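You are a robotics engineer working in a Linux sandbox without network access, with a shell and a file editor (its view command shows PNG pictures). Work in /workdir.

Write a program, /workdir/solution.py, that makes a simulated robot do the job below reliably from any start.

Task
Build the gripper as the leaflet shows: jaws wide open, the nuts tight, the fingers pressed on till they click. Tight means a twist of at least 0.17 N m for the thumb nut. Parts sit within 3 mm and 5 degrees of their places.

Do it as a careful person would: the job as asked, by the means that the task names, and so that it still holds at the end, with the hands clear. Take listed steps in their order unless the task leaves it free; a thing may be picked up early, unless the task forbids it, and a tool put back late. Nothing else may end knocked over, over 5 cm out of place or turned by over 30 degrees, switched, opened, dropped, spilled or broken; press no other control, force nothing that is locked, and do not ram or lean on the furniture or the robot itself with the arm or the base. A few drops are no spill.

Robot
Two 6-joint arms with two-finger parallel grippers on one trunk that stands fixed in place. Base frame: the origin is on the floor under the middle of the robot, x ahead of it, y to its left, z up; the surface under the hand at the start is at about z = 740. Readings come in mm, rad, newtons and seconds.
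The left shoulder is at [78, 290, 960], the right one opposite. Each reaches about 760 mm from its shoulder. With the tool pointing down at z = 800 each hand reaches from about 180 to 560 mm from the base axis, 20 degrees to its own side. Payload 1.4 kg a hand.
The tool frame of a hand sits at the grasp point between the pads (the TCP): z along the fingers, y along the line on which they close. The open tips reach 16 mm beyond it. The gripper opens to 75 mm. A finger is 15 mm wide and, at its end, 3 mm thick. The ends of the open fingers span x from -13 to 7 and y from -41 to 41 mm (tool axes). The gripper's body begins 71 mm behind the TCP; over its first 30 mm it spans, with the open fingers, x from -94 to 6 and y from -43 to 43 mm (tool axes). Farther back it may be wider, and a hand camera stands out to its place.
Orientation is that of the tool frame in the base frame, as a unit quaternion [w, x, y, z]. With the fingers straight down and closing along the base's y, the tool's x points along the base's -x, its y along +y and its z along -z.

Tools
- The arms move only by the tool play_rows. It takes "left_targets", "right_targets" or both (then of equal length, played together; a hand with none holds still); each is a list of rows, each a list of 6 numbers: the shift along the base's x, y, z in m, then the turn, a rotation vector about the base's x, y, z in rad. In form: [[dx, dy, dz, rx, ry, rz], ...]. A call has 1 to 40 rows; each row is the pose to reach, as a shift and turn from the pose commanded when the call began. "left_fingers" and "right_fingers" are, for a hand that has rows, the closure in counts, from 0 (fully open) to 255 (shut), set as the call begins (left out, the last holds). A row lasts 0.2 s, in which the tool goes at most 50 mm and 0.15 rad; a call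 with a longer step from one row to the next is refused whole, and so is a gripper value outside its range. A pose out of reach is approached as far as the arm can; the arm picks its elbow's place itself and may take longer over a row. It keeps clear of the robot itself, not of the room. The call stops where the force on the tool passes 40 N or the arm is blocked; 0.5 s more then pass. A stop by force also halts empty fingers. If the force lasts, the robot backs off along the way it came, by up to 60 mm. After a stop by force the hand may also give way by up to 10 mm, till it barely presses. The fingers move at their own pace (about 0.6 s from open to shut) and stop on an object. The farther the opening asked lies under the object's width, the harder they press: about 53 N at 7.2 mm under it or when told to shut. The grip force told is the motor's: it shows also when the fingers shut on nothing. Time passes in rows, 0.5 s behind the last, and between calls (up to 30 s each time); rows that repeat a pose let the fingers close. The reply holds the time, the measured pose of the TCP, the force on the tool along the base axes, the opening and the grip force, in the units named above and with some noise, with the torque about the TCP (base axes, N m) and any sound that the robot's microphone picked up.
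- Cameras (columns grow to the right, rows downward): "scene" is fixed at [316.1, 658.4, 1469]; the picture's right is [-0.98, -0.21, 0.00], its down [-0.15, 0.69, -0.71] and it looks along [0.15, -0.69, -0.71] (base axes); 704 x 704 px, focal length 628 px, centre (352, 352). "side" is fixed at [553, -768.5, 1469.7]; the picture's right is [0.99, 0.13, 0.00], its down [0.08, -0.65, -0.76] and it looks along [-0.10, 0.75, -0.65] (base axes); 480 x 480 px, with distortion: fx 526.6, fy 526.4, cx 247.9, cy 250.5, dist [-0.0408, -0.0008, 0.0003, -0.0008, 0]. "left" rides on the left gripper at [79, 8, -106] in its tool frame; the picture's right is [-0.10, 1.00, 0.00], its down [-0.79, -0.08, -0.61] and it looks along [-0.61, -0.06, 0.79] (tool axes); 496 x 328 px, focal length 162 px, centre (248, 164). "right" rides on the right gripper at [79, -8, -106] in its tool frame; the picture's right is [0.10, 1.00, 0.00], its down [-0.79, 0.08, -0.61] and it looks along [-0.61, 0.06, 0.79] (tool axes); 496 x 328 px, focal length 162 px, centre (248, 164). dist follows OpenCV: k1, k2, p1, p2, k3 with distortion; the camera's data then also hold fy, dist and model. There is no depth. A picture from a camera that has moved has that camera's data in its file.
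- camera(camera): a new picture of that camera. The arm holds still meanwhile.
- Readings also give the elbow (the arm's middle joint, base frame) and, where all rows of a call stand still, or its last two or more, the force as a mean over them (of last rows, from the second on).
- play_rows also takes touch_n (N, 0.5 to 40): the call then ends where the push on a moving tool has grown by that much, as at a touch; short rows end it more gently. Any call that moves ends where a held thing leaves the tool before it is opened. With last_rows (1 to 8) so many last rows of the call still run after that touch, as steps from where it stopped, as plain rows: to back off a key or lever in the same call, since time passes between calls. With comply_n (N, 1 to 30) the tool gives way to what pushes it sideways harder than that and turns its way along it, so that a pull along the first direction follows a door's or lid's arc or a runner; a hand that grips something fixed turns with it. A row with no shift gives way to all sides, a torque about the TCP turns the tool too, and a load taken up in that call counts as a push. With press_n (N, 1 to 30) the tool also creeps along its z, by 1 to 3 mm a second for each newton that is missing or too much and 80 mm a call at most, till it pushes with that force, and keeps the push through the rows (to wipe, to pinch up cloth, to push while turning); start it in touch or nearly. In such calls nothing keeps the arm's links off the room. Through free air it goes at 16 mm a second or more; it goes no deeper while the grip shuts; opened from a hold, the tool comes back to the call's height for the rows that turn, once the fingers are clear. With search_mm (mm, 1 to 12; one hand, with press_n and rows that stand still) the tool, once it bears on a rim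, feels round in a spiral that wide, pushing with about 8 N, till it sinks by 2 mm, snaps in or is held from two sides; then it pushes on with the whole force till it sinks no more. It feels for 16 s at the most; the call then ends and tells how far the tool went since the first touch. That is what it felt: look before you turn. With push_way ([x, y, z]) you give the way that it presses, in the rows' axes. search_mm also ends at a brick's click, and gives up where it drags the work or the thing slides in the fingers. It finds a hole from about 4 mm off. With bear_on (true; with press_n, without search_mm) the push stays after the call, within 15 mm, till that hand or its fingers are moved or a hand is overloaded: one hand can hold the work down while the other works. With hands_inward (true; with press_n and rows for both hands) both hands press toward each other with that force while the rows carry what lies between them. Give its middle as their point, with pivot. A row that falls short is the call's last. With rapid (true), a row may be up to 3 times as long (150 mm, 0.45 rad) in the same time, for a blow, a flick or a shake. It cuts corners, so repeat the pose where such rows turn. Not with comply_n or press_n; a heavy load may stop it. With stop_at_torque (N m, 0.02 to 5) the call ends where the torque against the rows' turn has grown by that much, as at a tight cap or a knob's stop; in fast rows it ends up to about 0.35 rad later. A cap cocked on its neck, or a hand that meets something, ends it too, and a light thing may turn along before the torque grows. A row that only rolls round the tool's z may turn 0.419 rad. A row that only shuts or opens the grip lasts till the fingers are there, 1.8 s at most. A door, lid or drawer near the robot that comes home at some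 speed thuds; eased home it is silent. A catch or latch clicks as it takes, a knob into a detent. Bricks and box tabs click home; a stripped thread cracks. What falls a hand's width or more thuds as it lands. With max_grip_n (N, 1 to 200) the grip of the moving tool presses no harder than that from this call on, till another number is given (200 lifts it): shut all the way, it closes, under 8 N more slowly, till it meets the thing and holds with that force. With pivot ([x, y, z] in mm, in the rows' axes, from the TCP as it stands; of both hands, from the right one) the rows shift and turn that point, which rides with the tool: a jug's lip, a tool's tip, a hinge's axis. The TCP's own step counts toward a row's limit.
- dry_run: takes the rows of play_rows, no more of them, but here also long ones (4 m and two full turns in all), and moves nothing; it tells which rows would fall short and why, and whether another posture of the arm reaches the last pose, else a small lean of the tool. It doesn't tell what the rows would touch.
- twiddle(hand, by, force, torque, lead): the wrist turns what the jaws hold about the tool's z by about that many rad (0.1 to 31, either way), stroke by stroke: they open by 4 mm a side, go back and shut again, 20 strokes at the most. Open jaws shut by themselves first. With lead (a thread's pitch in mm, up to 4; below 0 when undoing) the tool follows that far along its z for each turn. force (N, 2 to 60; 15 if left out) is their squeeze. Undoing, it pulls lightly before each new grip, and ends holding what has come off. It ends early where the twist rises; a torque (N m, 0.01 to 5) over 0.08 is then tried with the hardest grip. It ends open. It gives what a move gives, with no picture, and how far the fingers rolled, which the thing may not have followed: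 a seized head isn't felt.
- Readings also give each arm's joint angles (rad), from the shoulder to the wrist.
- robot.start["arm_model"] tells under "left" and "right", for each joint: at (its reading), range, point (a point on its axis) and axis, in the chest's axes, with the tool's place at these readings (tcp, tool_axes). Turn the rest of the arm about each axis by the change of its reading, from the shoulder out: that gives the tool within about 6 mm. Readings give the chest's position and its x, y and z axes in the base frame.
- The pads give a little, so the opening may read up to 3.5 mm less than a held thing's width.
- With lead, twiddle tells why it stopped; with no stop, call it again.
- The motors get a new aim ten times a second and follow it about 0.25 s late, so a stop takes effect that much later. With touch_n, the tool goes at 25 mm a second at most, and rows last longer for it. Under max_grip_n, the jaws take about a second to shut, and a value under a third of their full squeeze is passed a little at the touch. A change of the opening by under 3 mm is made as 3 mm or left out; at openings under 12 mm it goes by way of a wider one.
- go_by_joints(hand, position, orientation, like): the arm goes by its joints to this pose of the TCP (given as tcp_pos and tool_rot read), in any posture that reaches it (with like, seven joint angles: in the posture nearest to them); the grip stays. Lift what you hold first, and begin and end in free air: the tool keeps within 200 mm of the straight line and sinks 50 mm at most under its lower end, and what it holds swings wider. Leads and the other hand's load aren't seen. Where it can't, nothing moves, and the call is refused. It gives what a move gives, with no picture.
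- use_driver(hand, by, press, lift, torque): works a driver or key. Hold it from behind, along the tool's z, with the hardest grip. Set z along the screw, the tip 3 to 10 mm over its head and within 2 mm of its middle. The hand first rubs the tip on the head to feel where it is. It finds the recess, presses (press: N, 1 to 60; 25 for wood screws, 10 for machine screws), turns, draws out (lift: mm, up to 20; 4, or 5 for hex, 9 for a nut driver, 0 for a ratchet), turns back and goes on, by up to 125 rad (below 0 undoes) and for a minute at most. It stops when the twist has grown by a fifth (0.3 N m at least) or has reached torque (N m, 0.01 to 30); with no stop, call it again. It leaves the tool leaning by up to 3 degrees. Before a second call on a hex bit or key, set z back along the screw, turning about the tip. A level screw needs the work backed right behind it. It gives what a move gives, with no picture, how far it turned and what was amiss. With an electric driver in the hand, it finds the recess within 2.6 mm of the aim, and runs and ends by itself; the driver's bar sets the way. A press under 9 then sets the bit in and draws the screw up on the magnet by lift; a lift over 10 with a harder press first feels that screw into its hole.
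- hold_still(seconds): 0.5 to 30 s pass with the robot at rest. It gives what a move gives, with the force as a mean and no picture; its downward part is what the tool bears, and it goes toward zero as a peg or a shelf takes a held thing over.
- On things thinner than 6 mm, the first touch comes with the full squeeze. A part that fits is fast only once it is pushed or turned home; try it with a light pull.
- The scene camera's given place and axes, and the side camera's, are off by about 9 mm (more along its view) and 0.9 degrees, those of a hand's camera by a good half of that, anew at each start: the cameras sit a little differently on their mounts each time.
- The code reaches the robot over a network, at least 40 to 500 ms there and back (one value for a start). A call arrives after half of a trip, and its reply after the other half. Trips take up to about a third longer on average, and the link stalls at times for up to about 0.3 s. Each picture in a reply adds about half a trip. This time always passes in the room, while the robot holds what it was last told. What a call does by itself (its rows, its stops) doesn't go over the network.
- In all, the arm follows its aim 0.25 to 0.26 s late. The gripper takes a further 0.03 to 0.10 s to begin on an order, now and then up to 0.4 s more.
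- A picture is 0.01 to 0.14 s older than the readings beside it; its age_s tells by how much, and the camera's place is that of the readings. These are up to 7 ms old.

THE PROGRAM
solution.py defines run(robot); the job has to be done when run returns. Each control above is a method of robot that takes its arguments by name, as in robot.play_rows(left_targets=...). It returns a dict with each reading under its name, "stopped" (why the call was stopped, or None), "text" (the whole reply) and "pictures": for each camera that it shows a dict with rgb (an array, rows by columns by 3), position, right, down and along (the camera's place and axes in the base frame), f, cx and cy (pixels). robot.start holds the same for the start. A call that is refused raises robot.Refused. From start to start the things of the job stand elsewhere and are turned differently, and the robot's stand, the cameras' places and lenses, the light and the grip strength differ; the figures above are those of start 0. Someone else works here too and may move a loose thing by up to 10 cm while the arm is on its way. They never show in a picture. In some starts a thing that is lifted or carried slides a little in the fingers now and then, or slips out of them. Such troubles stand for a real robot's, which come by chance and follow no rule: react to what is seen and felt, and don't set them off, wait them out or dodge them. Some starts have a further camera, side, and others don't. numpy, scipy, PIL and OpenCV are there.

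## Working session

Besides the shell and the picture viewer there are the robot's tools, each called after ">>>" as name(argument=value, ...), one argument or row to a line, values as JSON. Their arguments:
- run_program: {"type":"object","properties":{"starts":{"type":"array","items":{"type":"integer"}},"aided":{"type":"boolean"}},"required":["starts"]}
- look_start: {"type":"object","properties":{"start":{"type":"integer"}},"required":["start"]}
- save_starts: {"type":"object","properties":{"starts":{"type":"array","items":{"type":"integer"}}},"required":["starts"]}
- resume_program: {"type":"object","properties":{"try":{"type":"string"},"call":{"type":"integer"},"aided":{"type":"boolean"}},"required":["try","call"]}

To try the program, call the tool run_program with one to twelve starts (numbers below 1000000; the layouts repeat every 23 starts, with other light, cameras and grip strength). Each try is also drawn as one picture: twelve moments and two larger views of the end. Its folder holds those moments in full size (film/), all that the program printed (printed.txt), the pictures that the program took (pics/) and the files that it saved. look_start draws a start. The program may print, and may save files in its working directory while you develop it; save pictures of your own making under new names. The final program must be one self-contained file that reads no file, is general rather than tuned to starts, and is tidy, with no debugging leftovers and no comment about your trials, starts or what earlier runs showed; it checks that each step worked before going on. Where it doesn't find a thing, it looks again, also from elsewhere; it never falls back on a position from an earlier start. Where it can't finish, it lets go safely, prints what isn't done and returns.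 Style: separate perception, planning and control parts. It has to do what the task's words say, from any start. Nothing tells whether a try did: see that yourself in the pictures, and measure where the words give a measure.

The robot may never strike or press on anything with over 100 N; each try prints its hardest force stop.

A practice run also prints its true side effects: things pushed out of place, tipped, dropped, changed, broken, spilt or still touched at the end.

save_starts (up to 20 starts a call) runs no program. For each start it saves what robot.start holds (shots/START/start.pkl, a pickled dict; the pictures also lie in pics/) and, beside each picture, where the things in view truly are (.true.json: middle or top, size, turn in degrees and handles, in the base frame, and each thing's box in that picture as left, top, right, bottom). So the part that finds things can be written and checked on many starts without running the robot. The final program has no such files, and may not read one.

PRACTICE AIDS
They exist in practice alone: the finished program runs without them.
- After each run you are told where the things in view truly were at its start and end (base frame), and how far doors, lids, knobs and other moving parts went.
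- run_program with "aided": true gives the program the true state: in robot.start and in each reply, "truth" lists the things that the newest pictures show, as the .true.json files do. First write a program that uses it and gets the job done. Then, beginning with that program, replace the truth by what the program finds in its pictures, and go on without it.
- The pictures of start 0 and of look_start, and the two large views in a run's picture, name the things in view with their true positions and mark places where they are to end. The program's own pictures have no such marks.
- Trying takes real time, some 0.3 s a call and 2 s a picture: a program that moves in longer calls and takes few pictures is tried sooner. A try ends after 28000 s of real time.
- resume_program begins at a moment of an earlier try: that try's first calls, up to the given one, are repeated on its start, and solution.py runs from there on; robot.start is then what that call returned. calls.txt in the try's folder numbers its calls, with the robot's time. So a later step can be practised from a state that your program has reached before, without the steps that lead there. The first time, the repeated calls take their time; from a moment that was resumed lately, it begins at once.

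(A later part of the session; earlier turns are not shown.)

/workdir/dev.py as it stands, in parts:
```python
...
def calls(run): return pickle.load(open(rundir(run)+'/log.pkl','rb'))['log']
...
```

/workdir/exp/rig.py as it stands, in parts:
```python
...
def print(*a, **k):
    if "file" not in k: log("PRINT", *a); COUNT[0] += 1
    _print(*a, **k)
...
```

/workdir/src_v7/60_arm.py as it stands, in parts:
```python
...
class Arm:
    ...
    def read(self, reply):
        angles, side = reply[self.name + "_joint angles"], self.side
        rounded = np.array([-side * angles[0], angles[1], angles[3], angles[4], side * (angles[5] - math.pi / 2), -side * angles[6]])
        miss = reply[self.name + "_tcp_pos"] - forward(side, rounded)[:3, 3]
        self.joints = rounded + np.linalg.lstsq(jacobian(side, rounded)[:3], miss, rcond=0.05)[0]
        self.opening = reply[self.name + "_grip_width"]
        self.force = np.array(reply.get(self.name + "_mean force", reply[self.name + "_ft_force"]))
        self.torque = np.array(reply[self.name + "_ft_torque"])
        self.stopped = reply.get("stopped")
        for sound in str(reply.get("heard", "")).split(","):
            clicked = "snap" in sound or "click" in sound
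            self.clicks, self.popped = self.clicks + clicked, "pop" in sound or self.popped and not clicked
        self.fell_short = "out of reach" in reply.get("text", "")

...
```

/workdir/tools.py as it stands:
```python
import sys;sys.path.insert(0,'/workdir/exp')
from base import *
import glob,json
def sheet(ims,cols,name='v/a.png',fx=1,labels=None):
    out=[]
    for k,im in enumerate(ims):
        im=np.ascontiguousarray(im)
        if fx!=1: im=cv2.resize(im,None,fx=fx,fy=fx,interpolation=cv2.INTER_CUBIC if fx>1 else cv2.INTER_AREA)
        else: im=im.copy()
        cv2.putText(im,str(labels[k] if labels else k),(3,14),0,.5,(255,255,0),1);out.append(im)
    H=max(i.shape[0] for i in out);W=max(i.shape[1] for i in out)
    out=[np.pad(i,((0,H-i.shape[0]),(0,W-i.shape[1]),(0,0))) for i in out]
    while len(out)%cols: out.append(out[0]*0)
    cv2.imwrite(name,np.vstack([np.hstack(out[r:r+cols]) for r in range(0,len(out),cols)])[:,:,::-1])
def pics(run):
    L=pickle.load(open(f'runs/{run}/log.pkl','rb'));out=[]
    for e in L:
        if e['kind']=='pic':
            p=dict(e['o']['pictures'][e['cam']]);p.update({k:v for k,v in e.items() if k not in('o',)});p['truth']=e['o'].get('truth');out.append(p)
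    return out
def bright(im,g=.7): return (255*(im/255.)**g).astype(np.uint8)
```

```bash
cd /workdir && cat src/55_plan.py; cat src/35_kinematics.py
```

```text
# ======================================================================================
# Planning: grips, free space, and the way of a part from where it lies to where it goes.
# ======================================================================================

PAD_CENTRE, JAW_TIP = np.array([-0.5, 0.0, 10.5]), np.array([1.25, 0.0, 15.6])
HOVER = 50.0


def box_points(*ranges, spacing=16.0):
    """Points on the surface of a box."""
    axes = [np.linspace(low, high, 2 + int((high - low) / spacing)) for low, high in ranges]
    grid = np.array(list(itertools.product(*axes)))
    return grid[((grid == grid.min(0)) | (grid == grid.max(0))).any(1)]


JAW_POINTS = JAWS[1].edges[::2, :3]
JAW_POINTS = np.r_[JAW_POINTS[JAW_POINTS[:, 2] > -50], JAWS[1].corners]
BODY_POINTS = np.concatenate([box_points((-30, 6), (-50, 50), (-70, -63)), box_points((-94, 6), (-43, 43), (-101, -71)),
                              box_points((-94, 6), (-52, 52), (-230, -101), spacing=30)])
CAMERA_POINTS = 17 * np.array([p / norm(p) for p in box_points((-1, 1), (-1, 1), (-1, 1), spacing=1.5)]) + (84, 0, -112)


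def jaw_points(opening):
    return np.r_[JAW_POINTS + (0, opening / 2, 0), JAW_POINTS * (1, -1, 1) - (0, opening / 2, 0)]


def body_points(side):
    return np.r_[BODY_POINTS, CAMERA_POINTS + (0, 8 * side, 0)]


class Grip:
    """A way to hold a part: the tool's pose in the part's frame, the width between the jaws, and a cost."""

    def __init__(self, tool, width, cost):
        self.tool, self.width, self.cost = tool, width, cost


def make_grips(kind, holds):
    """All the ways of approach that keep the hand off the part.

    A hold is a point, a closing direction, a width, a cost, and the height in the part's frame down to which the jaws
    reach (None: the middle of the pads comes to the point)."""
    grips, outline = [], SHAPES[kind].edges[:, :3]
    for point, closing, width, cost, floor in holds:
        for sign, pitch in itertools.product((1, -1), range(-180, 180, 5) if floor is None else range(-55, 56, 5)):
            across = sign * np.array(closing, float)
            down = np.array(Y_AXIS) if across[2] else -UP
            axes = np.array([np.cross(across, down), across, down]).T @ rot_y(pitch * DEG)
            tool = pose(point - axes @ PAD_CENTRE, axes)
            if floor is not None:
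                tool = raised(tool, floor - apply(tool, JAW_POINTS)[:, 2].min())
            x, y, z = apply(inverse(tool), outline).T
            levels, outside = (-62, -8.8, 4, 15.6), np.abs(y) - width / 2
            in_jaw = ((z < 16.5) & (x < 7) & (x > np.interp(z, levels, (-61, -24, -16, -4.5)))
                      & (outside > 0.7) & (outside < np.interp(z, levels, (38, 17, 15, 13))))
            if z.min() > -58 and not in_jaw.any():
                grips.append(Grip(tool, width, cost))
    return grips


X_AXIS, Y_AXIS = (1, 0, 0), (0, 1, 0)
RESCUE = 8  # the cost of a grip that serves only to turn a fallen part
GRIPS = {kind: make_grips(kind, holds) for kind, holds in {
    "palm": [((0, 0, 19), rot_z(turn * DEG)[1], 8, 0, DECK + 2) for turn in range(0, 180, 15)],
    "wheel": [((0, 0, 6), Y_AXIS, 20, cost, floor) for cost, floor in ((0, 0), (4, None), (7, 5))],
    "pinion": [((0, 0, 6), rot_z(15 * DEG)[1], 34, cost, floor) for cost, floor in ((0, 0), (7, 5))],
    "rack": [((-46, 0, 20), Y_AXIS, 9.6, 0, 15), ((-46, 0, 27), X_AXIS, 11.6, 1, 23)] + [((x, 0, 6), Y_AXIS, 24, 2, 0) for x in (-14.5, 9, 32.5)]
            + [((0, -2, 6), UP, 12, RESCUE, None)],
    "keeper": [((x, 0, 3), Y_AXIS, 31, cost + abs(x) / 10, floor) for x in (0, -15, 15) for cost, floor in ((0, -2.5), (3, 0))],
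    "nut": [((0, 0, 9), Y_AXIS, 24, cost, floor) for cost, floor in ((0, 0), (4, None), (7, 6))],
    "finger": [((0, -8, 12), X_AXIS, 20, 0, 5), ((0, 12, 50), Y_AXIS, 16, 1, None), ((0, 0, 10), Y_AXIS, 42, 2, None),
               ((0, 9, 20), X_AXIS, 20, RESCUE, None)],
    "pad": [((0, 0, 14), closing, width, cost, floor) for closing, width in ((X_AXIS, 20), (Y_AXIS, 24)) for cost, floor in ((0, 0), (4, None), (3, 13))],
}.items()}
GRIPS["nut"] += [Grip(flipped("nut") @ grip.tool, grip.width, 4) for grip in GRIPS["nut"] if grip.cost == 0]

# How far the hand may tilt while it fits a part, and while it takes one from the table or leaves one there.
FITTING_TILT = {kind: angle * DEG for kind, angle in dict(wheel=30, pinion=30, rack=20, keeper=20, nut=1, finger=10, pad=10).items()}
TABLE_TILT = 55 * DEG
# Up to this distance from its shoulder a hand that points straight down can roll through its whole range.
TURNING_REACH = 482.0


def room_to_trunk(tools):
    """How far the wrist, the camera and the hand stay ahead of where they could meet the robot's own body."""
    points = np.array([(-44, 0, -166, 1), (79, 0, -106, 1), (0, 0, 0, 1), (-94, 0, -90, 1)])
    return (tools[..., 0, :] @ points.T - (207, 190, 202, 222)).min(-1)


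def posture_costs(arm, tools):
    """How awkward each tool pose is for the arm, down there and hovering above; infinite if out of reach."""
    above = tools.copy()
    above[..., 2, 3] += HOVER
    joints = arm.solve(tools)
    room = np.minimum(leeway(joints), leeway(arm.solve(above)))
    folded = np.interp(joints[..., 2], (2.3, 2.6, 2.9), (0, 3, 18))  # a folded arm is stiff, and lands hard
    costs = 3 * ramp(room, 0.35, 0.05) ** 2 + folded + 0.5 * joints[..., 4] ** 2 + 0.1 * joints[..., 5] ** 2
    for failed in arm.shunned:
        away = tools[..., :3, :] - failed[:3]
        costs += 6 * ((norm(away[..., 3], axis=-1) < 25) & (norm(away[..., :3], axis=(-2, -1)) < 0.5))
    return np.where((room > 0.05) & (room_to_trunk(tools) > 0), costs + ramp(room_to_trunk(tools), 20, 0), np.inf)


def grip_costs(arm, terrain, frames, grips, gape, steepest, give=0.0):
    """The cost of each grip (columns) on a part at each pose (rows), with the jaws open by `gape` beyond its width."""
    tools = np.array(frames)[:, None] @ np.array([grip.tool for grip in grips])[None]
    tilt = np.arccos(np.clip(-tools[..., 2, 2], -1, 1))
    costs = np.full(tilt.shape, np.inf)
    level = (tilt < steepest + 0.02) & (np.abs(tools[..., 2, 1]) < 0.6)
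    costs[level] = posture_costs(arm, tools[level]) + (tilt[level] / (25 * DEG)) ** 2
    widths = np.array([grip.width for grip in grips])
    for width in set(widths):
        chosen = np.isfinite(costs) & (widths == width)
        jaws = jaw_points(width + gape)
        tight, roomy = (terrain.clearance(tools[chosen], jaws, margin) for margin in (1, 4))
        body = terrain.clearance(tools[chosen], body_points(arm.side), 10)
        costs[chosen] += np.where((tight > -0.6 - give) & (body > 3), 1.5 * ramp(roomy, -0.6, -3) + 2 * ramp(body, 15, 4), np.inf)
    return costs


class Move:
    """One arm takes a part, with its frame taken as `start`, by a grip and brings it to a goal."""

    def __init__(self, cost, arm=None, grip=None, start=None, goal=None):
        self.cost, self.arm, self.grip, self.start, self.goal = cost, arm, grip, start, goal


class Goals:
    """Poses to which a part may be brought, the cost of going on from each, and how far the hand may tilt there."""

    def __init__(self, poses, steepest=TABLE_TILT, costs=0.0, final=False):
        self.poses, self.steepest, self.costs, self.final = np.array(poses), steepest, np.reshape(costs, (-1, 1)), final

    def leaving_costs(self, arm, terrain, kind, grips):
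        costs = grip_costs(arm, terrain, self.poses, grips, 6, self.steepest, 2.5 * (kind == "keeper")) + self.costs
        if self.final:
            costs[:, [grip.cost >= RESCUE for grip in grips]] = np.inf
        if self.final and kind == "nut":
            costs[norm(self.poses[:, :2, 3] - shoulder(arm.side)[:2], axis=1) > TURNING_REACH] = np.inf
        return costs


def move_costs(arm, terrain, kind, starts, goals):
    """The cost of taking the part at each start (rows) with each grip (columns) to the best goal, and each grip's best goal."""
    grips = GRIPS[kind]
    leaving = goals.leaving_costs(arm, terrain, kind, grips)
    usable = np.flatnonzero(np.isfinite(leaving).any(0))
    totals = np.full((len(starts), len(grips)), np.inf)
    if len(usable):
        totals[:, usable] = grip_costs(arm, terrain, starts, [grips[i] for i in usable], 12, TABLE_TILT)
    return totals + leaving.min(0) + [grip.cost for grip in grips], leaving.argmin(0)


def best_move(arms, terrain, part, goals):
    """The cheapest move by one of the arms that brings the part to one of the goals, or None."""
    best, starts = Move(np.inf), [part.pose @ turn for turn in SYMMETRIES[part.kind]]
    for arm in arms:
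        totals, goal = move_costs(arm, terrain, part.kind, starts, goals)
        start, grip = np.unravel_index(totals.argmin(), totals.shape)
        if totals[start, grip] < best.cost:
            best = Move(totals[start, grip], arm, GRIPS[part.kind][grip], starts[start], goals.poses[goal[grip]])
    return best if best.arm else None


RELAY_PLACES = [(440, 300), (440, -300), (390, 170), (390, -170), (470, 0)]


def elbow_room(kind):
    return norm(SHAPES[kind].high - SHAPES[kind].low) / 2 + 20


def resting_places(terrain, kind, rests):
    """Poses in which a part could be left on free spots of the table; each row holds poses that look the same."""
    grid = np.array(list(itertools.product(range(260, 561, 15), range(-520, 521, 15))))
    grid = grid[terrain.room(grid) > elbow_room(kind)]
    spots = {tuple(grid[norm(grid - wish, axis=1).argmin()]) for wish in RELAY_PLACES if len(grid)}
    copies = SYMMETRIES[kind][::max(1, len(SYMMETRIES[kind]) // 4)]
    return np.array([[pose((*spot, 0)) @ turn @ RESTS[kind][index][0] @ copy for copy in copies]
                     for spot in sorted(spots) for turn in turns(18) for index in rests]).reshape(-1, len(copies), 4, 4)


def stages(arms, terrain, kind, seats):
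    """The goals for a part, nearest to its seat first: the seats, places one move before them, places two moves before them."""
    goals = Goals([seat @ turn for seat in seats for turn in SYMMETRIES[kind]], FITTING_TILT[kind], final=True)
    yield goals
    for rests in ([0], range(1 if kind == "keeper" else len(RESTS[kind]))):
        places = resting_places(terrain, kind, rests)
        poses = places.reshape(-1, 4, 4)
        onward = np.min([move_costs(arm, terrain, kind, poses, goals)[0].min(1) for arm in arms], 0)
        onward = np.repeat(onward.reshape(places.shape[:2]).min(1), places.shape[1])
        if not np.isfinite(onward).any():
            return
        goals = Goals(poses[np.isfinite(onward)], costs=2 * onward[np.isfinite(onward)])
        yield goals


def plan_move(arms, terrain, part, seats):
    """The next move on the part's way to one of the seats, and whether it ends there. An awkward move is weighed against a detour."""
    best, final, least = None, False, np.inf
    for detours, goals in enumerate(stages(arms, terrain, part.kind, seats)):
        move = best_move(arms, terrain, part, goals)
        if move and move.cost + 6 * detours < least:
            best, final, least = move, goals.final, move.cost + 6 * detours
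        if least < 11 + 6 * detours:
            break
    return best, final


class Drag:
    """The shut jaws come down at `tool`, behind or on a part that no grip reaches, and draw it along by `shift`."""

    def __init__(self, cost, arm=None, tool=None, shift=None):
        self.cost, self.arm, self.tool, self.shift = cost, arm, tool, shift


def plan_drag(arms, terrain, part):
    """A far part is drawn towards a shoulder; one that is hemmed in is pushed a short way to any side."""
    best, middle, own = Drag(np.inf), part.middle(), Terrain([(part.shape, part.pose)])
    far = reach_to(middle) > 560
    length, widest = (66.0, 40) if far else (36.0, 160)
    outline, top = part.shape.edges[:, :3], apply(part.pose, part.shape.corners)[:, 2].max()
    angles = np.array(list(itertools.product(range(2, 71, 4), range(-105, 106, 35)))) * DEG
    for arm, swerve in itertools.product(arms, np.arange(-widest, widest + 1, 20) * DEG):
        way = rot_z(heading(shoulder(arm.side) - middle) + swerve)[:, 0]
        course = np.array([shifted(part.pose, way * share * length) for share in np.linspace(0.4, 1, 5)])
        if (middle + way * length)[0] < 240 or terrain.clearance(course, outline, 2).min() < -3:
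            continue
        ahead, aside, _ = ((apply(part.pose, outline) - middle) @ rot_z(heading(way))).T
        extent = -ahead[np.abs(aside) < 4].min()
        for behind in np.arange(0, extent + 16, 3):
            tip = np.r_[(middle - way * behind)[:2], top + 30]
            tools = np.array([tool_at(arm.side, tip, *each) @ pose(-JAW_TIP) for each in angles])
            drop = own.clearance(tools, jaw_points(0), 1)
            tools[:, 2, 3] -= drop
            ends = tools.copy()
            ends[:, :3, 3] += way * length
            free = np.all([terrain.clearance(at, points, margin) > least for at in (tools, ends)
                           for points, margin, least in ((jaw_points(0), 4, -1), (body_points(arm.side), 10, 6))], 0)
            hook = np.clip(drop - 30, 0, 8)
            costs = posture_costs(arm, tools) + posture_costs(arm, ends) + angles[:, 0] + (3 if far else 0.5) * abs(swerve) + behind / 20
            costs = np.where(free, costs - hook / 2 + max(0, extent - behind) / 3, np.inf)
            if costs.min() < best.cost:
                best = Drag(costs.min(), arm, tools[costs.argmin()], way * length)
    return best if best.arm else None


def sites(world):
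    """Poses of the palm at which a hand can work straight down on all of it, best first, each with the parts in its way."""
    poses = [world.palm] + [pose((x, y, TABLE_Z), rot_z(turn * DEG))
                            for x, y, turn in itertools.product(range(315, 421, 15), range(-200, 201, 20), range(0, 180, 15))]
    poses = np.array(poses)
    spots = poses[:, :2] @ np.array([(x, y, 0, 1) for x, y in STUDS + [(-55, -18), (55, 18)]]).T
    reached = sum(norm(spots - shoulder(side)[:2, None], axis=1) < TURNING_REACH - 12 for side in (1, -1)) * (spots[:, 0] > 280)
    costs = np.where(reached > 0, 0.6 * (2 - reached), np.inf).sum(1) + norm(poses[:, :2, 3] - (345, 0), axis=1) / 200

    def in_the_way(shape, frame, margin):
        local = (apply(frame, shape.edges[::3, :3])[None] - poses[:, None, :3, 3]) @ poses[:, :3, :3]
        return (np.abs(local[..., :2]) < PALM.high[:2] + margin).all(2).any(1)

    blocking = np.array([in_the_way(part.shape, part.pose, 18) for part in world.loose]).reshape(-1, len(poses))
    blocking[:, 0] = False
    costs += 2 * blocking.sum(0) + 2 * (np.arange(len(poses)) > 0)
    if world.stand is not None:
        costs[1:][in_the_way(STAND, world.stand, 45)[1:]] = np.inf
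    for index in np.argsort(costs)[:np.isfinite(costs).sum()]:
        yield poses[index], [part for part, blocks in zip(world.loose, blocking[:, index]) if blocks]


def transit(arm, terrain, goal, load=np.zeros((0, 3))):
    """A joint path to `goal`, arched by the shoulder as much as the hand and its load need to stay clear."""
    points = np.r_[jaw_points(arm.opening)[::3], body_points(arm.side), load]
    start, change = arm.joints, goal - arm.joints
    way = displacement(arm.place_of(start), arm.place_of(goal))
    count = 2 + int(max(norm(way[:3]) / 38, norm(way[3:]) / 0.12, np.abs(change).max() / 0.12))
    shares = np.linspace(0, 1, count + 3)
    ends = np.array([arm.place_of(start), arm.place_of(goal)])
    at_ends, best = terrain.clearance(ends, points, 15), (-np.inf, None)
    for arch in np.arange(0, 0.8, 0.06):
        path = start + change * ramp(shares, 0.1 * (arch > 0), 1 - 0.1 * (arch > 0))[:, None]
        path[:, 1] -= arch * ramp(np.minimum(shares, 1 - shares), 0, 0.25)
        tools = np.array([arm.place_of(joints) for joints in path])
        # Near an end the hand may be as close to things as it is there.
        away = norm(tools[:, None, :2, 3] - ends[:, :2, 3], axis=2)
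        spare = (terrain.clearance(tools, points, 15) - np.minimum(30, (at_ends - 2 + np.maximum(away - 40, 0)).min(1))).min()
        if spare > best[0] + 3 or spare > 0:
            best = spare, path
        if spare > 0:
            break
    log(*("arch", arch, best[0], at_ends) * int(best[0] <= 0 or arch > 0.2))
    return list(best[1][1:])


def viewpoint(arm, terrain, point, distance, tilt=0.0, roll=0.0, lean=0.0):
    """The tool pose nearest to the wished angles from which the camera has `point` well in view."""
    sight = arm.mount[:3, 3] + distance * np.array([-0.3, 0, 0.954])
    angles = np.array(list(itertools.product(range(-20, 61, 10), range(-100, 101, 20), (-20, 0, 20)))) * DEG
    tools = np.array([tool_at(arm.side, point, *each) @ pose(-sight) for each in angles])
    costs = posture_costs(arm, tools) + (((angles - (tilt, roll, lean)) / (0.25, 0.5, 0.2)) ** 2).sum(1)
    costs[terrain.clearance(tools, np.r_[jaw_points(arm.opening), body_points(arm.side)], 20) < 30] = np.inf
    return tools[costs.argmin()] if np.isfinite(costs.min()) else None


# ======================================================================================
# Kinematics of one arm. `side` is 1 for the left arm and -1 for the right one.
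# ======================================================================================

SIDES = {"left": 1, "right": -1}
UPPER_ARM, FOREARM, ELBOW_OFFSET, WRIST = 264.0, 245.0, 60.0, 74.0
TOOL_OFFSET = np.array([44.0, 0.0, 166.3])
JOINT_LOW = np.array([-2.5, -1.53, 0.035, -1.535, -1.53, -2.059])
JOINT_HIGH = np.array([2.5, 2.05, 3.05, 1.535, 1.53, 2.059])
TOOL_DOWN = np.diag([-1.0, 1.0, -1.0])


def shoulder(side):
    return np.array([60.0, 300.0 * side, 960.0])


def reach_to(point):
    """The horizontal distance of a point from the nearer shoulder."""
    return min(norm((point - shoulder(side))[:2]) for side in (1, -1))


def forward(side, joints):
    """The tool's pose at six joint angles."""
    swing, lift, elbow, pitch, yaw, roll = joints
    wrist = ((20, 0, 0) + rot_y(lift) @ (0, 0, UPPER_ARM) + rot_y(lift + elbow) @ (-ELBOW_OFFSET, 0, FOREARM)
             + rot_y(lift + elbow + pitch) @ (0, 0, WRIST))
    axes = rot_z(swing) @ rot_y(lift + elbow + pitch) @ rot_x(-yaw) @ rot_z(roll)
    return pose(shoulder(side) + rot_z(swing) @ wrist + axes @ TOOL_OFFSET, axes)


def backward(side, tools):
    """The joint angles for a tool pose or an array of them; not a number where the arm is too short."""
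    axes = tools[..., :3, :3]
    wrist = tools[..., :3, 3] - axes @ TOOL_OFFSET - shoulder(side)
    swing = np.arctan2(wrist[..., 1], wrist[..., 0])
    c, s = np.cos(swing)[..., None], np.sin(swing)[..., None]
    ahead, across = c * axes[..., 0, :] + s * axes[..., 1, :], c * axes[..., 1, :] - s * axes[..., 0, :]
    yaw, roll = np.arcsin(np.clip(across[..., 2], -1, 1)), np.arctan2(across[..., 0], across[..., 1])
    slope = np.arctan2(ahead[..., 2], axes[..., 2, 2]) % (2 * math.pi)
    out = np.hypot(wrist[..., 0], wrist[..., 1]) - 20 - WRIST * np.sin(slope)
    up = wrist[..., 2] - WRIST * np.cos(slope)
    forearm = math.hypot(FOREARM, ELBOW_OFFSET)
    cosine = (out ** 2 + up ** 2 - UPPER_ARM ** 2 - forearm ** 2) / (2 * UPPER_ARM * forearm)
    bend = np.arccos(np.where(np.abs(cosine) <= 1, cosine, np.nan))
    lift = np.arctan2(out, up) - np.arctan2(forearm * np.sin(bend), UPPER_ARM + forearm * np.cos(bend))
    elbow = bend + math.atan2(ELBOW_OFFSET, FOREARM)
    return np.stack([swing, lift, elbow, slope - lift - elbow, yaw, roll], -1)


def leeway(joints):
    """How far the joints are from their nearest limit, the stretched elbow included; negative if out of reach."""
    room = np.minimum(joints - np.maximum(JOINT_LOW, (-9, -9, 0.3, -9, -9, -9)), JOINT_HIGH - joints).min(-1)
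    return np.nan_to_num(room, nan=-1.0)


def displacement(start, end):
    """The shift and the turn, both in base axes, that lead from one pose to another."""
    return np.r_[end[:3, 3] - start[:3, 3], rot_log(end[:3, :3] @ start[:3, :3].T)]


def jacobian(side, joints):
    tool = forward(side, joints)
    return np.array([displacement(tool, forward(side, joints + step)) for step in 1e-4 * np.eye(6)]).T / 1e-4


def tool_at(side, position, tilt=0.0, roll=0.0, lean=0.0):
    """A tool pose that points down, tilted away from the shoulder, leant sideways and rolled about its own axis."""
    away = heading(np.asarray(position) - shoulder(side))
    return pose(position, rot_z(away) @ rot_x(lean) @ rot_y(-tilt) @ TOOL_DOWN @ rot_z(roll))
```

```bash
cd /workdir && cat lg.sh t65.py t67.py; ls runs | tail -30
```

```text
#!/bin/bash
# lg.sh run from to [exclude regex]
awk -v a=$2 -v b=$3 '$1>=a && $1<=b' $(ls -d runs/$1*|tail -1)/full.txt | grep -vE "^ *[0-9]+ (${4:-hover|palm|back|fitted rack}) " | sed -E 's/np\.float(64|32)//g; s/ +/ /g; s/\[ /[/g; s/ \]/]/g' | cut -c1-${W:-140}
import glob,sys,re,pickle
for run in sorted(glob.glob(f'runs/{sys.argv[1]}_*')):
    T=open(run+'/full.txt').read();L=pickle.load(open(run+'/log.pkl','rb'))['log']
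    tw=[]
    for m in re.finditer(r'twists \[([^\]]*)\]',T):
        v=[float(x) for x in m.group(1).split()];tw.append(f'{len(v)}:{v[-1]:.2f}')
    heard=[str(c['o'].get('heard')) for c in L if c['o'].get('heard')]
    keys={k for c in L for k in c['o'] if 'lean' in k}
    F=max(max(sum(x*x for x in c['o'].get(h+'_ft_force',[0]))**.5 for h in('left','right')) for c in L)
    print(run[9:],tw,heard,keys or '','maxF %.0f'%F,'replan',T.count('REPLAN'),'drag',T.count('== drag'),'widen',T.count("['jaws']"))
from dev import *
rows=[]
for run in sorted(glob.glob('/workdir/runs/02[2-9]_*')):
    L=calls(run);cmd={'left':None,'right':None};hist=[]
    for c in L:
        o=c['o']
        if 'left_tcp_pos' not in o: continue
        for h in cmd:
            meas=np.array(o[h+'_tcp_pos'])
            if o['stopped']: prev=cmd[h];cmd[h]=meas
            elif c['name']=='go_by_joints' and c['kw']['hand']==h: cmd[h]=np.array(c['kw']['position'])
            elif h+'_targets' in c['kw'] and cmd[h] is not None: cmd[h]=cmd[h]+1000*np.array(c['kw'][h+'_targets'][-1][:3])
            if h+'_targets' in c['kw'] and cmd[h] is not None:
                hist.append((c['n'],h,norm(cmd[h]-meas),o.get(h+'_mean force',o[h+'_ft_force'])[2],(o['stopped'] or '')[15:60],meas[2]))
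    for a,b in zip(hist,hist[1:]):
        if a[2]>55 and b[2]<a[2]+3 or a[2]>55 and b[3]<5: rows.append((round(a[2]),run[-12:],a[0],round(a[3]),'->',round(b[2]),round(b[3]),'dz',round(b[5]-a[5]),b[4]))
rows.sort()
print(len(rows))
for r in rows[::6]+rows[-22:]: print(*r)
022_start86
022_start87
022_start88
022_start89
022_start91
023_start100
023_start101
023_start104
023_start105
023_start111
023_start113
023_start92
023_start93
023_start94
023_start96
023_start97
023_start98
024_start96
025_start102
025_start103
025_start106
025_start107
025_start108
025_start109
025_start110
025_start112
025_start114
025_start115
025_start95
025_start99
```

```bash
cd /workdir && python3 t67.py | tail -45; grep -n "press \|push out\|== pad\|lowered" runs/025_start107/full.txt | tail -32 | sed -E 's/np\.float(64|32)//g; s/ +/ /g' | cut -c1-150
```

```text
56 025_start102 623 16 -> 13 5 dz 2 
58 /022_start76 624 28 -> 11 7 dz 4 
59 /022_start76 661 20 -> 54 17 dz -2 
59 025_start114 633 19 -> 12 6 dz 3 
61 023_start111 668 19 -> 12 5 dz 2 
62 023_start105 685 25 -> 11 7 dz 4 
64 /022_start76 623 29 -> 58 28 dz 4 
66 025_start109 651 20 -> 13 5 dz 3 
68 /025_start95 693 27 -> 65 27 dz 0 
69 023_start113 729 24 -> 10 6 dz 1 
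70 023_start104 798 31 -> 13 8 dz 6 
71 025_start103 670 21 -> 13 6 dz 3 
73 /024_start96 765 27 -> 69 27 dz -1 
74 025_start106 687 29 -> 75 30 dz 2 
76 023_start105 766 23 -> 74 23 dz 0 
79 /022_start76 665 27 -> 13 8 dz 4 
82 023_start101 68 -8 -> 16 -5 dz -11 
84 025_start114 783 21 -> 18 7 dz 5 
89 /025_start95 750 26 -> 17 7 dz 6 
93 025_start108 731 26 -> 0 32 dz 6 4 (left hand): the arm was blocked (hand on s
97 /022_start91 753 24 -> 20 8 dz 7 
102 /023_start97 773 28 -> 19 7 dz 7 
116 025_start109 677 32 -> 0 6 dz 12 3 (left hand): the arm was blocked; the comma
91 /022_start83 731 26 -> 83 23 dz 1 
91 025_start110 709 33 -> 16 8 dz 7 
93 /022_start86 674 27 -> 88 26 dz 0 
93 025_start108 731 26 -> 0 32 dz 6 4 (left hand): the arm was blocked (hand on s
94 025_start112 717 24 -> 17 7 dz 5 
95 025_start107 785 34 -> 80 -1 dz 63 
96 /023_start94 720 31 -> 19 7 dz 9 
96 025_start115 753 27 -> 17 7 dz 5 
97 /022_start89 700 26 -> 96 26 dz 1 
97 /022_start91 753 24 -> 20 8 dz 7 
98 025_start109 674 27 -> 96 27 dz 0 
98 025_start115 752 27 -> 96 27 dz 0 
99 /023_start92 718 27 -> 99 28 dz 0 
99 /023_start92 719 28 -> 0 7 dz 5 3 (left hand): the arm was blocked; the comma
100 /022_start83 734 29 -> 0 30 dz 9 4 (left hand): the arm was blocked; the comma
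102 /023_start97 773 28 -> 19 7 dz 7 
104 /022_start83 733 30 -> 100 29 dz 0 
105 /024_start96 787 29 -> 0 31 dz 8 4 (right hand): the arm was blocked; the comm
109 /022_start89 702 29 -> 0 30 dz 12 4 (left hand): the arm was blocked; the comma
110 /024_start96 786 29 -> 105 29 dz 3 
110 025_start107 787 -1 -> 63 0 dz 21 
116 025_start109 677 32 -> 0 6 dz 12 3 (left hand): the arm was blocked; the comma
723:1641 press 16 [ 0.04 0.46 -0.37 -0.05 -0.23 -0.11] [ 1.7 -1.7 16.8] 3.0 1
724:1644 push out 10.58
759:1723 lowered 6 [-1.8 0.2 0.1 0.5 0.5 -0.1] [ 0.5 0.9 10.4]
760:1725 press 12 [-1.9 0.2 0.1 0.4 0.5 -0.1] [ 0.1 -0.4 10. ] 2.12 0
761:1726 press 16 [-2. -0.1 -0.4 0.4 0.5 -0.1] [ 0.7 0.1 12.8] 2.19 0
763:1728 press 20 [-2. -0. -1.6 0.6 0.6 -0.1] [ 0.1 1.8 15.4] 1.49 1
764:1731 push out 9.42
771:1738 == pad right 2.6 tilt [0, 0] 20 [ 332.5 -752.8 740. ] [316.6 51.5 810.2]
777:1750 == pad left 2.08 tilt [25, 25] 20 [582.5 86.6 740. ] [440. 305. 740.]
788:1782 == pad left 0.0 tilt [0, 0] 20 [438.8 305.6 740. ] [371.6 147.2 810.3]
810:1803 lowered 6 [ 0.1 -0.7 -1.9 -0. -0.2 -0.2] [ 0.9 -1.4 5.4]
811:1805 press 12 [ 0.8 -0.4 -2.6 -0. -0.3 -0.1] [0.7 0.4 8.4] -0.91 0
812:1806 press 16 [ 0.9 -0.6 -2.4 -0.1 -0.3 -0.1] [ 2.6 -0.3 10.2] -0.35 0
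813:1808 press 20 [ 0.8 -0.6 -2.8 -0.1 -0.3 -0.1] [ 2.2 -0.2 13.8] -0.02 0
814:1809 press 24 [ 0.8 -0.7 -3.1 -0.1 -0.3 -0.1] [ 0.7 0.5 14.5] -0.18 0
815:1811 press 28 [ 0.7 -0.9 -3.5 -0.1 -0.3 -0.1] [ 1.8 0.4 18.7] 0.26 0
816:1815 push out 10.35
828:1832 push out 7.21
840:1857 push out 6.85
847:1865 == pad left 5.32 tilt [40, 40] 20 [633.9 13.8 740. ] [ 395. -175. 740.]
860:1903 == pad right 0.1 tilt [5, 5] 24 [ 393.4 -174. 740. ] [317.4 52.8 810.2]
875:1930 == pad right 0.09 tilt [5, 5] 24 [ 398.2 -172. 740. ] [317.4 52.8 810.2]
896:1950 lowered 6 [-0.8 0.1 8.2 0.1 1.1 0.2] [-0.5 -0.8 5.1]
897:1952 press 12 [-1.4 -0.3 -0.8 0.1 1.1 0.1] [ 0.1 0.6 14.4] 2.14 0
898:1953 press 16 [-1. -0.4 -0.6 0. 1.1 0.2] [-1.6 -1.8 12.5] 1.93 0
899:1955 press 20 [-0.7 -0.5 -0.8 0.1 1.1 0.1] [-0.5 -0.7 13.3] 1.9 0
900:1956 press 24 [-2.2 0.1 -1.2 -0. 1.2 0.4] [-0.2 -0.7 16.7] 2.19 0
901:1958 press 28 [-2. -0.1 -1.8 -0. 1.2 0.3] [-0.6 0.2 21.6] 2.55 0
902:1959 press 32 [-2.2 -0.2 -2.3 -0.1 1.2 0.4] [-2.6 -2.2 25.2] 2.77 0
903:1961 press 36 [-3.1 -1. -5. -0.5 1.6 0.4] [-2.7 -1.7 28.8] 0.76 0
904:1962 press 40 [-4.6 -3. -8.6 -0.5 1.6 0.3] [-1.5 -0.3 33.6] -1.84 0
905:1967 push out -70.62
```

```bash
cd /workdir && cat > t68.py <<'E'
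import glob,re,sys
for run in sorted(glob.glob('runs/02[35]_*')):
    kind=None;cur=[]
    for line in open(run+'/full.txt'):
        line=re.sub(r'np\.float(64|32)','',line)
        m=re.search(r'== (\w+)',line)
        if m: kind=m.group(1)
        m=re.search(r' (lowered|press) (\d+) \[([^\]]*)\] \[([^\]]*)\]',line)
        if m and kind==sys.argv[1]:
            d=[float(x) for x in m.group(3).split()];f=[float(x) for x in m.group(4).split()]
            cur.append(f'{f[2]:.0f}:{d[2]+0.2*f[2]:.1f}')
        elif cur and re.search(r'push out|TROUBLE|==|peck',line):
            print(run[9:].replace('start',''),' '.join(cur));cur=[]
E
python3 t68.py pad
```

```text
100 5:6.9 14:3.2 14:2.0 19:2.5 20:2.7 28:3.1 26:2.1
100 3:1.9 12:0.6 11:0.6 15:1.0 16:0.9 19:1.1
101 5:7.3 13:0.4 13:0.8 13:0.7 16:0.9 21:1.2
101 6:3.3 12:-0.4 4:-1.7 10:-1.7 13:-1.9 16:-1.8 22:-1.0
104 6:1.8 14:2.5 12:2.4 17:3.3 24:3.9 24:3.9 30:0.4 31:3.5 31:0.5
104 8:1.7 9:1.5 10:1.8 16:1.9 16:1.8 19:1.8
105 8:7.2 15:5.8 19:4.6 21:2.6 19:1.5 27:2.1 25:0.9
105 8:3.3 15:3.9 19:4.0 17:4.1 24:4.1 24:4.4 30:0.1 31:3.4
105 6:8.5 16:4.2 15:2.4 14:0.5 23:0.5 23:0.4
111 6:7.7 14:1.3 15:1.3 16:1.7 23:2.3 24:2.2 29:-0.6 30:0.8 36:-1.1
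111 9:15.0 13:1.8 13:1.6 19:1.4
113 5:6.3 14:3.1 18:3.6 18:3.2 25:4.6 25:4.4 32:1.7
113 6:-1.6 12:-1.0 13:-1.0 17:-0.0 24:0.6
92 4:4.4 14:1.0 15:1.4 17:1.7 23:2.3 23:2.2 30:-1.4 30:1.3
92 10:7.2 16:5.3 19:4.0 18:3.1 19:2.3 27:0.3 28:0.5
93 6:0.6 9:0.7 12:0.7 12:0.9 18:1.4
93 3:9.8 16:1.5 14:1.6 20:1.2
94 3:2.9 13:1.8 10:1.9 16:2.1 17:2.2 19:2.4 23:2.6 26:2.1 29:0.1 32:-1.4
94 7:12.1 16:9.1 20:7.4 23:5.5 24:3.4 22:3.3 28:2.4 30:-1.4 31:-1.6
96 3:0.8 9:0.9 10:1.3 14:1.5 16:1.5 20:1.4
96 16:23.4
96 15:23.3
96 16:24.1
96 15:23.7
96 14:24.2
96 14:24.5
96 15:25.0
96 8:3.6 16:2.9 16:2.4 17:2.9
97 8:12.6 17:10.4 22:8.5 22:5.9 20:4.0 27:2.5 26:1.4 30:-1.6 30:0.2 33:-2.1
97 6:2.2 15:1.6 10:1.1 13:1.0 16:0.9 23:-0.9 24:-0.6 28:-1.6
98 7:9.7 14:2.6 10:1.1 14:1.2 16:1.0 20:1.5
98 5:0.5 8:0.6 12:1.3 15:1.1 18:1.6
102 9:12.9 15:0.0 11:-0.1 12:-0.3 16:0.1 19:0.2
102 7:6.5 14:1.7 15:0.3 16:0.8 24:1.2
103 7:0.0 9:0.3 11:0.7 15:0.9 19:1.2
103 8:8.2 14:4.2 17:2.1 14:1.2 18:1.0 21:1.2
106 9:15.3 18:10.6 20:9.0 23:6.9 24:5.0 24:3.7 29:-0.6 30:2.0 33:-0.4
106 6:6.8 16:3.4 15:1.5 16:2.0 23:1.5
107 5:-0.8 8:-0.9 10:-0.4 14:-0.0 14:-0.2 19:0.2
107 5:9.2 14:2.1 12:1.9 13:1.9 17:2.1 22:2.5 25:2.7 29:0.8 34:-1.9
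108 5:5.2 13:1.0 12:1.2 19:1.3
108 8:13.1 18:10.7 19:8.5 23:6.5 26:3.0 21:2.2 26:0.6
109 7:10.1 18:6.7 18:4.9 22:3.6 20:3.1 27:-0.3 27:-0.2 30:-4.8 32:-4.4
109 7:8.1 14:3.6 16:1.5 17:1.6 23:1.7
110 7:9.1 16:8.0 19:6.7 22:5.1 23:3.0 18:1.7 22:2.2 26:2.5 30:2.3 33:-0.5
110 8:1.5 10:1.3 12:1.6 14:1.8 17:2.1 21:2.3 25:2.6 28:2.4 30:-1.4 34:-1.3
112 6:8.8 15:5.1 16:3.1 15:2.1 23:1.9 22:1.0 29:-2.5 27:0.8
112 6:8.5 16:5.4 17:3.3 16:2.0 16:0.5 20:0.4 24:0.3
114 7:11.6 17:9.2 20:6.7 22:4.9 25:2.6 20:1.6 23:1.2 27:0.3 29:-2.8 33:-3.0
114 4:-0.9 10:-0.4 10:-0.2 12:-0.5 17:-0.1 19:-0.1
114 3:0.9 9:0.6 12:0.9 13:0.4 17:0.5 21:0.2
115 4:3.5 14:0.6 10:0.3 15:0.6 16:0.7 19:1.0
115 10:9.0 15:6.6 18:4.6 20:3.1 19:1.8 27:1.2 27:1.0
95 9:11.7 18:9.4 21:6.9 22:5.3 19:3.0 27:2.2 27:2.2 33:-0.5
95 9:1.4 9:1.2 10:1.5 16:1.5 21:2.3 27:1.4
95 6:8.3 16:3.7 14:2.3 15:0.9 20:1.1 26:-0.1
99 3:0.8 9:1.0 11:1.2 12:1.4 16:1.9 19:2.1 22:2.3 26:2.2 29:-0.2 31:-1.4
99 4:1.0 8:0.6 8:0.8 11:0.7 15:1.2 19:1.1
```

```bash
cd /workdir && cat > t69.py <<'E'
from dev import *
import sys,re
L=calls(glob.glob('/workdir/runs/'+sys.argv[1])[0])
for c in L:
    if int(sys.argv[2])<=c['n']<=int(sys.argv[3]):
        o=c['o'];h=[k for k in c['kw'] if 'targets' in k]
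        print(c['n'],c['name'],[np.round(np.array(r[:3])*1000,1).tolist() for r in c['kw'][h[0]]] if h else '', o.get('time_s'))
        if h:
            hh=h[0][:-8]
            print('    ',o[hh+'_tcp_pos'],o.get(hh+'_mean force'),o[hh+'_ft_force'],o[hh+'_grip_width'],'|',o['text'][:200].split('time_s')[0].replace('\n',' '))
E
python3 t69.py 025_start107 782 788; python3 t69.py 025_start109 675 679; python3 t69.py 025_start108 730 733
```

```text
782 play_rows [[3.8, -6.0, -5.2], [2.2, -7.8, -10.4], [2.2, -7.8, -10.4], [2.2, -7.8, -10.4]] 1957.7
     [316.6, 42.2, 825.6] [-0.55, 0.16, 21.55] [-0.6, -0.2, 21.0] 23.2 | 
783 play_rows [[-1.7, -1.9, -5.1], [-3.5, -3.9, -10.2], [-3.5, -3.9, -10.2], [-3.5, -3.9, -10.2]] 1959.2
     [316.4, 42.2, 825.1] [-2.59, -2.24, 25.18] [-2.0, -1.7, 25.0] 23.2 | 
784 play_rows [[-1.8, -2.0, -5.1], [-3.6, -4.1, -10.1], [-3.6, -4.1, -10.1], [-3.6, -4.1, -10.1]] 1960.7
     [315.6, 41.5, 822.4] [-2.72, -1.73, 28.78] [-3.2, -1.2, 27.8] 23.2 | 
785 play_rows [[-4.3, -5.4, -10.3], [-6.2, -7.7, -15.2], [-6.2, -7.7, -15.2], [-6.2, -7.7, -15.2]] 1962.2
     [314.1, 39.5, 818.8] [-1.52, -0.28, 33.64] [-2.3, -1.5, 33.0] 23.2 | 
786 play_rows [[-2.5, 1.7, -4.1], [0.9, 5.5, 4.7], [4.0, 9.2, 13.5], [7.1, 12.7, 22.5], [10.0, 16.1, 31.6], [12.8, 19.2, 40.9], [15.5, 22.2, 50.2], [18.0, 24.9, 59.6], [20.4, 27.5, 69.0], [22.6, 29.9, 78.6], [22.6, 29.9, 78.6], [22.6, 29.9, 78.6]] 1965.8
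     [335.9, 66.9, 882.0] [0.76, 0.24, -1.02] [1.7, 1.9, -0.8] 23.2 | 
787 play_rows [[6.0, 7.4, 18.5], [11.9, 14.7, 37.1], [17.9, 22.1, 55.6], [23.9, 29.5, 74.2]] 1967.4
     [363.0, 101.4, 985.8] None [0.1, 0.2, -0.9] 23.2 | 
788 play_rows [[8.6, 10.8, 37.4], [17.2, 21.6, 74.7], [25.8, 32.4, 112.1], [25.0, 31.1, 112.1], [24.3, 29.8, 112.0], [23.6, 28.5, 112.0], [22.8, 27.2, 112.0], [22.1, 25.9, 112.0], [21.4, 24.7, 111.9], [20.6, 23.4, 111.9], [19.9, 22.1, 111.9], [19.2, 20.8, 111.8], [18.4, 19.5, 111.8], [17.7, 18.2, 111.8], [17.0, 16.9, 111.7], [16.2, 15.6, 111.7], [15.5, 14.4, 111.7], [14.8, 13.1, 111.7], [14.0, 11.8, 111.6], [13.3, 10.5, 111.6], [12.6, 9.2, 111.6], [11.8, 7.9, 111.5], [11.1, 6.6, 111.5], [10.3, 5.3, 111.5], [9.6, 4.0, 111.4], [8.9, 2.7, 111.4], [8.1, 1.5, 111.4], [7.4, 0.2, 111.3], [6.7, -1.1, 111.3], [5.9, -2.4, 111.3], [5.2, -3.7, 111.2], [4.5, -5.0, 111.2], [3.7, -6.3, 111.2], [3.0, -7.6, 111.2], [2.3, -8.9, 111.1], [1.5, -10.2, 111.1], [0.8, -11.4, 111.1], [0.0, -12.7, 111.0], [-0.7, -14.0, 111.0], [-1.4, -15.3, 111.0]] 1968.4
     [366.5, 106.1, 1007.2] None [-1.3, -1.3, -0.1] 23.2 | 
675 play_rows [[8.2, 4.9, 8.8], [5.7, 8.4, 3.3], [5.7, 8.4, 3.3], [5.7, 8.4, 3.3]] 1672.1
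     [410.3, 12.1, 821.1] [2.33, -2.84, 27.12] [1.6, -2.4, 27.2] 23.3 | 
676 play_rows [[-6.1, 2.8, -9.5], [-8.8, 6.5, -14.8], [-8.8, 6.5, -14.8], [-8.8, 6.5, -14.8]] 1673.4
     [408.7, 11.9, 815.7] [-0.04, -1.55, 29.65] [0.7, -1.0, 30.7] 23.3 | 
677 play_rows [[3.7, 2.5, 0.4], [0.9, 6.2, -4.7], [0.9, 6.2, -4.7], [0.9, 6.2, -4.7]] 1674.8
     [409.0, 12.4, 815.5] [2.06, -3.78, 32.26] [2.2, -4.1, 32.1] 23.3 | 
678 play_rows [[-2.3, -3.0, -8.5], [2.4, -9.3, 0.8], [6.8, -15.5, 10.3], [11.1, -21.5, 20.1], [15.1, -27.4, 30.1], [19.0, -33.1, 40.3], [22.6, -38.7, 50.8], [25.9, -44.1, 61.5], [29.1, -49.4, 72.4], [32.0, -54.4, 83.5], [32.0, -54.4, 83.5], [32.0, -54.4, 83.5]] 1676.0
     [411.5, 9.0, 827.4] None [-1.3, 1.6, 6.3] 23.3 | 
679 play_rows [[0.3, -0.2, 0.6], [0.7, -0.4, 1.3], [1.0, -0.7, 1.9], [1.3, -0.9, 2.6]] 1677.3
     [411.6, 8.6, 828.2] None [0.8, 0.4, 4.1] 23.3 | 
730 play_rows [[8.2, -9.9, 18.3], [6.2, -6.6, 12.8], [6.2, -6.6, 12.8], [6.2, -6.6, 12.8]] 1856.4
     [328.2, -68.0, 826.7] [-0.67, -0.16, 21.44] [-0.9, -0.8, 20.9] 19.3 | 
731 play_rows [[-13.3, 10.6, -9.2], [-15.4, 14.0, -14.3], [-15.4, 14.0, -14.3], [-15.4, 14.0, -14.3]] 1857.9
     [325.5, -66.6, 824.2] [-0.25, -1.59, 26.06] [0.1, -1.8, 26.3] 19.3 | 
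732 play_rows [[0.8, 6.7, -18.7], [-1.6, 10.3, -23.7], [-1.6, 10.3, -23.7], [-1.6, 10.3, -23.7]] 1859.3
     [328.6, -69.5, 829.8] [-1.9, 1.1, 32.12] [1.2, 0.3, 6.8] 19.1 | 
733 play_rows [[0.2, -0.3, 0.6], [0.5, -0.6, 1.3], [0.7, -0.9, 1.9], [1.0, -1.2, 2.6]] 1860.8
     [328.8, -69.7, 830.3] None [1.7, -1.4, 5.7] 19.1 | 
```

```bash
cd /workdir && cat dev.py; cat build.py; ls exp; cat show.py; ls runs/025_start107 | head -20; ls runs/025_start107/states | tail -3
```

```text
import glob,pickle,json,sys
def source(upto='99',skip=()):
    return ''.join(open(f).read() for f in sorted(glob.glob('/workdir/src/[0-9]*.py')) if f.split('/')[-1][:2]<=upto and f.split('/')[-1][:2] not in skip)
for _f in sorted(glob.glob('/workdir/src/[0-9]*.py')): exec(compile(open(_f).read(),_f,'exec'))
np.set_printoptions(precision=2,suppress=True,linewidth=200)
def log(*a): print(*a)
import tools
from tools import sheet,bright,pics
def given(p): return pose(p['position'],np.array([p['right'],p['down'],p['along']]).T)
def draw(pic,bodies,others=(),fx=4,box=None,pad=12,creases=True,gamma=.7):
    o=Outline(pic,bodies,others,creases)
    if box is None:
        px=np.concatenate([pic.project(apply(f,s.corners)) for s,f in bodies])
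        H,W=pic.free.shape
        x0,y0=np.clip(px.min(0)-pad,0,[W-20,H-20]).astype(int);x1,y1=np.clip(px.max(0)+pad,[x0+20,y0+20],[W,H]).astype(int)
    else: x0,y0,x1,y1=box
    if fx>50: fx=fx/max(x1-x0,y1-y0)
    im=cv2.resize(bright(pic.rgb[y0:y1,x0:x1],gamma),None,fx=fx,fy=fx,interpolation=cv2.INTER_CUBIC)
    for p,c in zip(o.pixels,o.contour):
        u=((p-[x0,y0]+.5)*fx-.5)*16
        cv2.circle(im,(int(u[0]),int(u[1])),18,(255,255,255) if c else (0,0,255),-1,cv2.LINE_AA,4)
    return im
def keep(*a,**k): pass
def checkpoint(*a): pass
def rundir(run): return sorted(glob.glob(f'/workdir/runs/{run}*'))[-1] if not run.startswith('/') else run
class Shots:
    def __init__(s,run): s.S=pickle.load(open(rundir(run)+'/log.pkl','rb'))['shots']
    def __len__(s): return len(s.S)
    def __getitem__(s,i):
        d=dict(s.S[i]);d['rgb']=cv2.imdecode(d['png'],1);p=Picture(d,d['camera'])
        if d['hand']: p.hand=hand_bodies(*d['hand'])
        d['pic']=p;d['B']=[(SH_[k],f) for k,f in d['bodies']];return d
shots=Shots
def calls(run): return pickle.load(open(rundir(run)+'/log.pkl','rb'))['log']
SH_=dict(SHAPES,stand=STAND)
class _Robot:
    class Refused(Exception): pass
class _Loader(pickle.Unpickler):
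    def persistent_load(s,p): return _Robot if p[0]=='robot' else SH_[p[1]] if p[0]=='shape' else globals()[p[1]]
def state(run,n): return _Loader(open(f'{rundir(run)}/states/{n}.pkl','rb')).load()
def listing(w):
    print('palm',w.palm[:3,3],round(heading(w.palm[:,0])/DEG),'stand',None if w.stand is None else (w.stand[:3,3],round(heading(w.stand[:,0])/DEG)))
    for p in w.loose: print(' ',p.kind,p.middle(),p.rest()[0],round(heading(p.pose[:,0])/DEG),'missed'*int(p.missed),'perched'*int(p.perched))
"""build.py            final file;   build.py dev [state.pkl] ['extra code']   with the logging rig"""
import sys,glob,re
src=''.join(open(f).read() for f in sorted(glob.glob('/workdir/src/[0-9]*.py')))
if sys.argv[1:]:
    src+=open('/workdir/exp/rig.py').read()
    for a in sys.argv[2:]: src+=f'RESUME = {"/workdir/"+a!r}\n' if a.endswith('.pkl') else open(a).read() if a.endswith('.py') else a+'\n'
else: src=re.sub(r'^ *(log|keep|checkpoint)\(.*\n','',src,flags=re.M)
compile(src,'solution.py','exec');open('/workdir/solution.py','w').write(src);print(len(src.splitlines()),'lines')
base.py
e1.py
e2.py
e3.py
e4.py
e5.py
e6.py
rig.py
x_pop.py
# show.py run idx... [z=zoom] [c=cols] [raw] [box=x0,y0,x1,y1]
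from dev import *
o=dict(a.split('=') for a in sys.argv[2:] if '=' in a);S=shots(sys.argv[1]);ims=[];I=[int(a) for a in sys.argv[2:] if a.lstrip('-').isdigit()]
for i in I:
    s=S[i];p=s['pic'];H,W=p.free.shape;box=eval(o.get('box',f'0,0,{W},{H}'));z=float(o.get('z',1.5))
    ims.append(draw(p,s['B'],fx=z,box=box,creases=False) if 'raw' not in sys.argv else cv2.resize(bright(p.rgb[box[1]:box[3],box[0]:box[2]]),None,fx=z,fy=z,interpolation=cv2.INTER_CUBIC))
sheet(ims,min(len(I),int(o.get('c',2))),labels=[f"{i} {S.S[i]['tag']} {S.S[i]['time']:.0f}" for i in I])
calls.txt
film
film.png
full.txt
log.pkl
pics
printed.txt
solution.py
states
767.pkl
83.pkl
97.pkl
```

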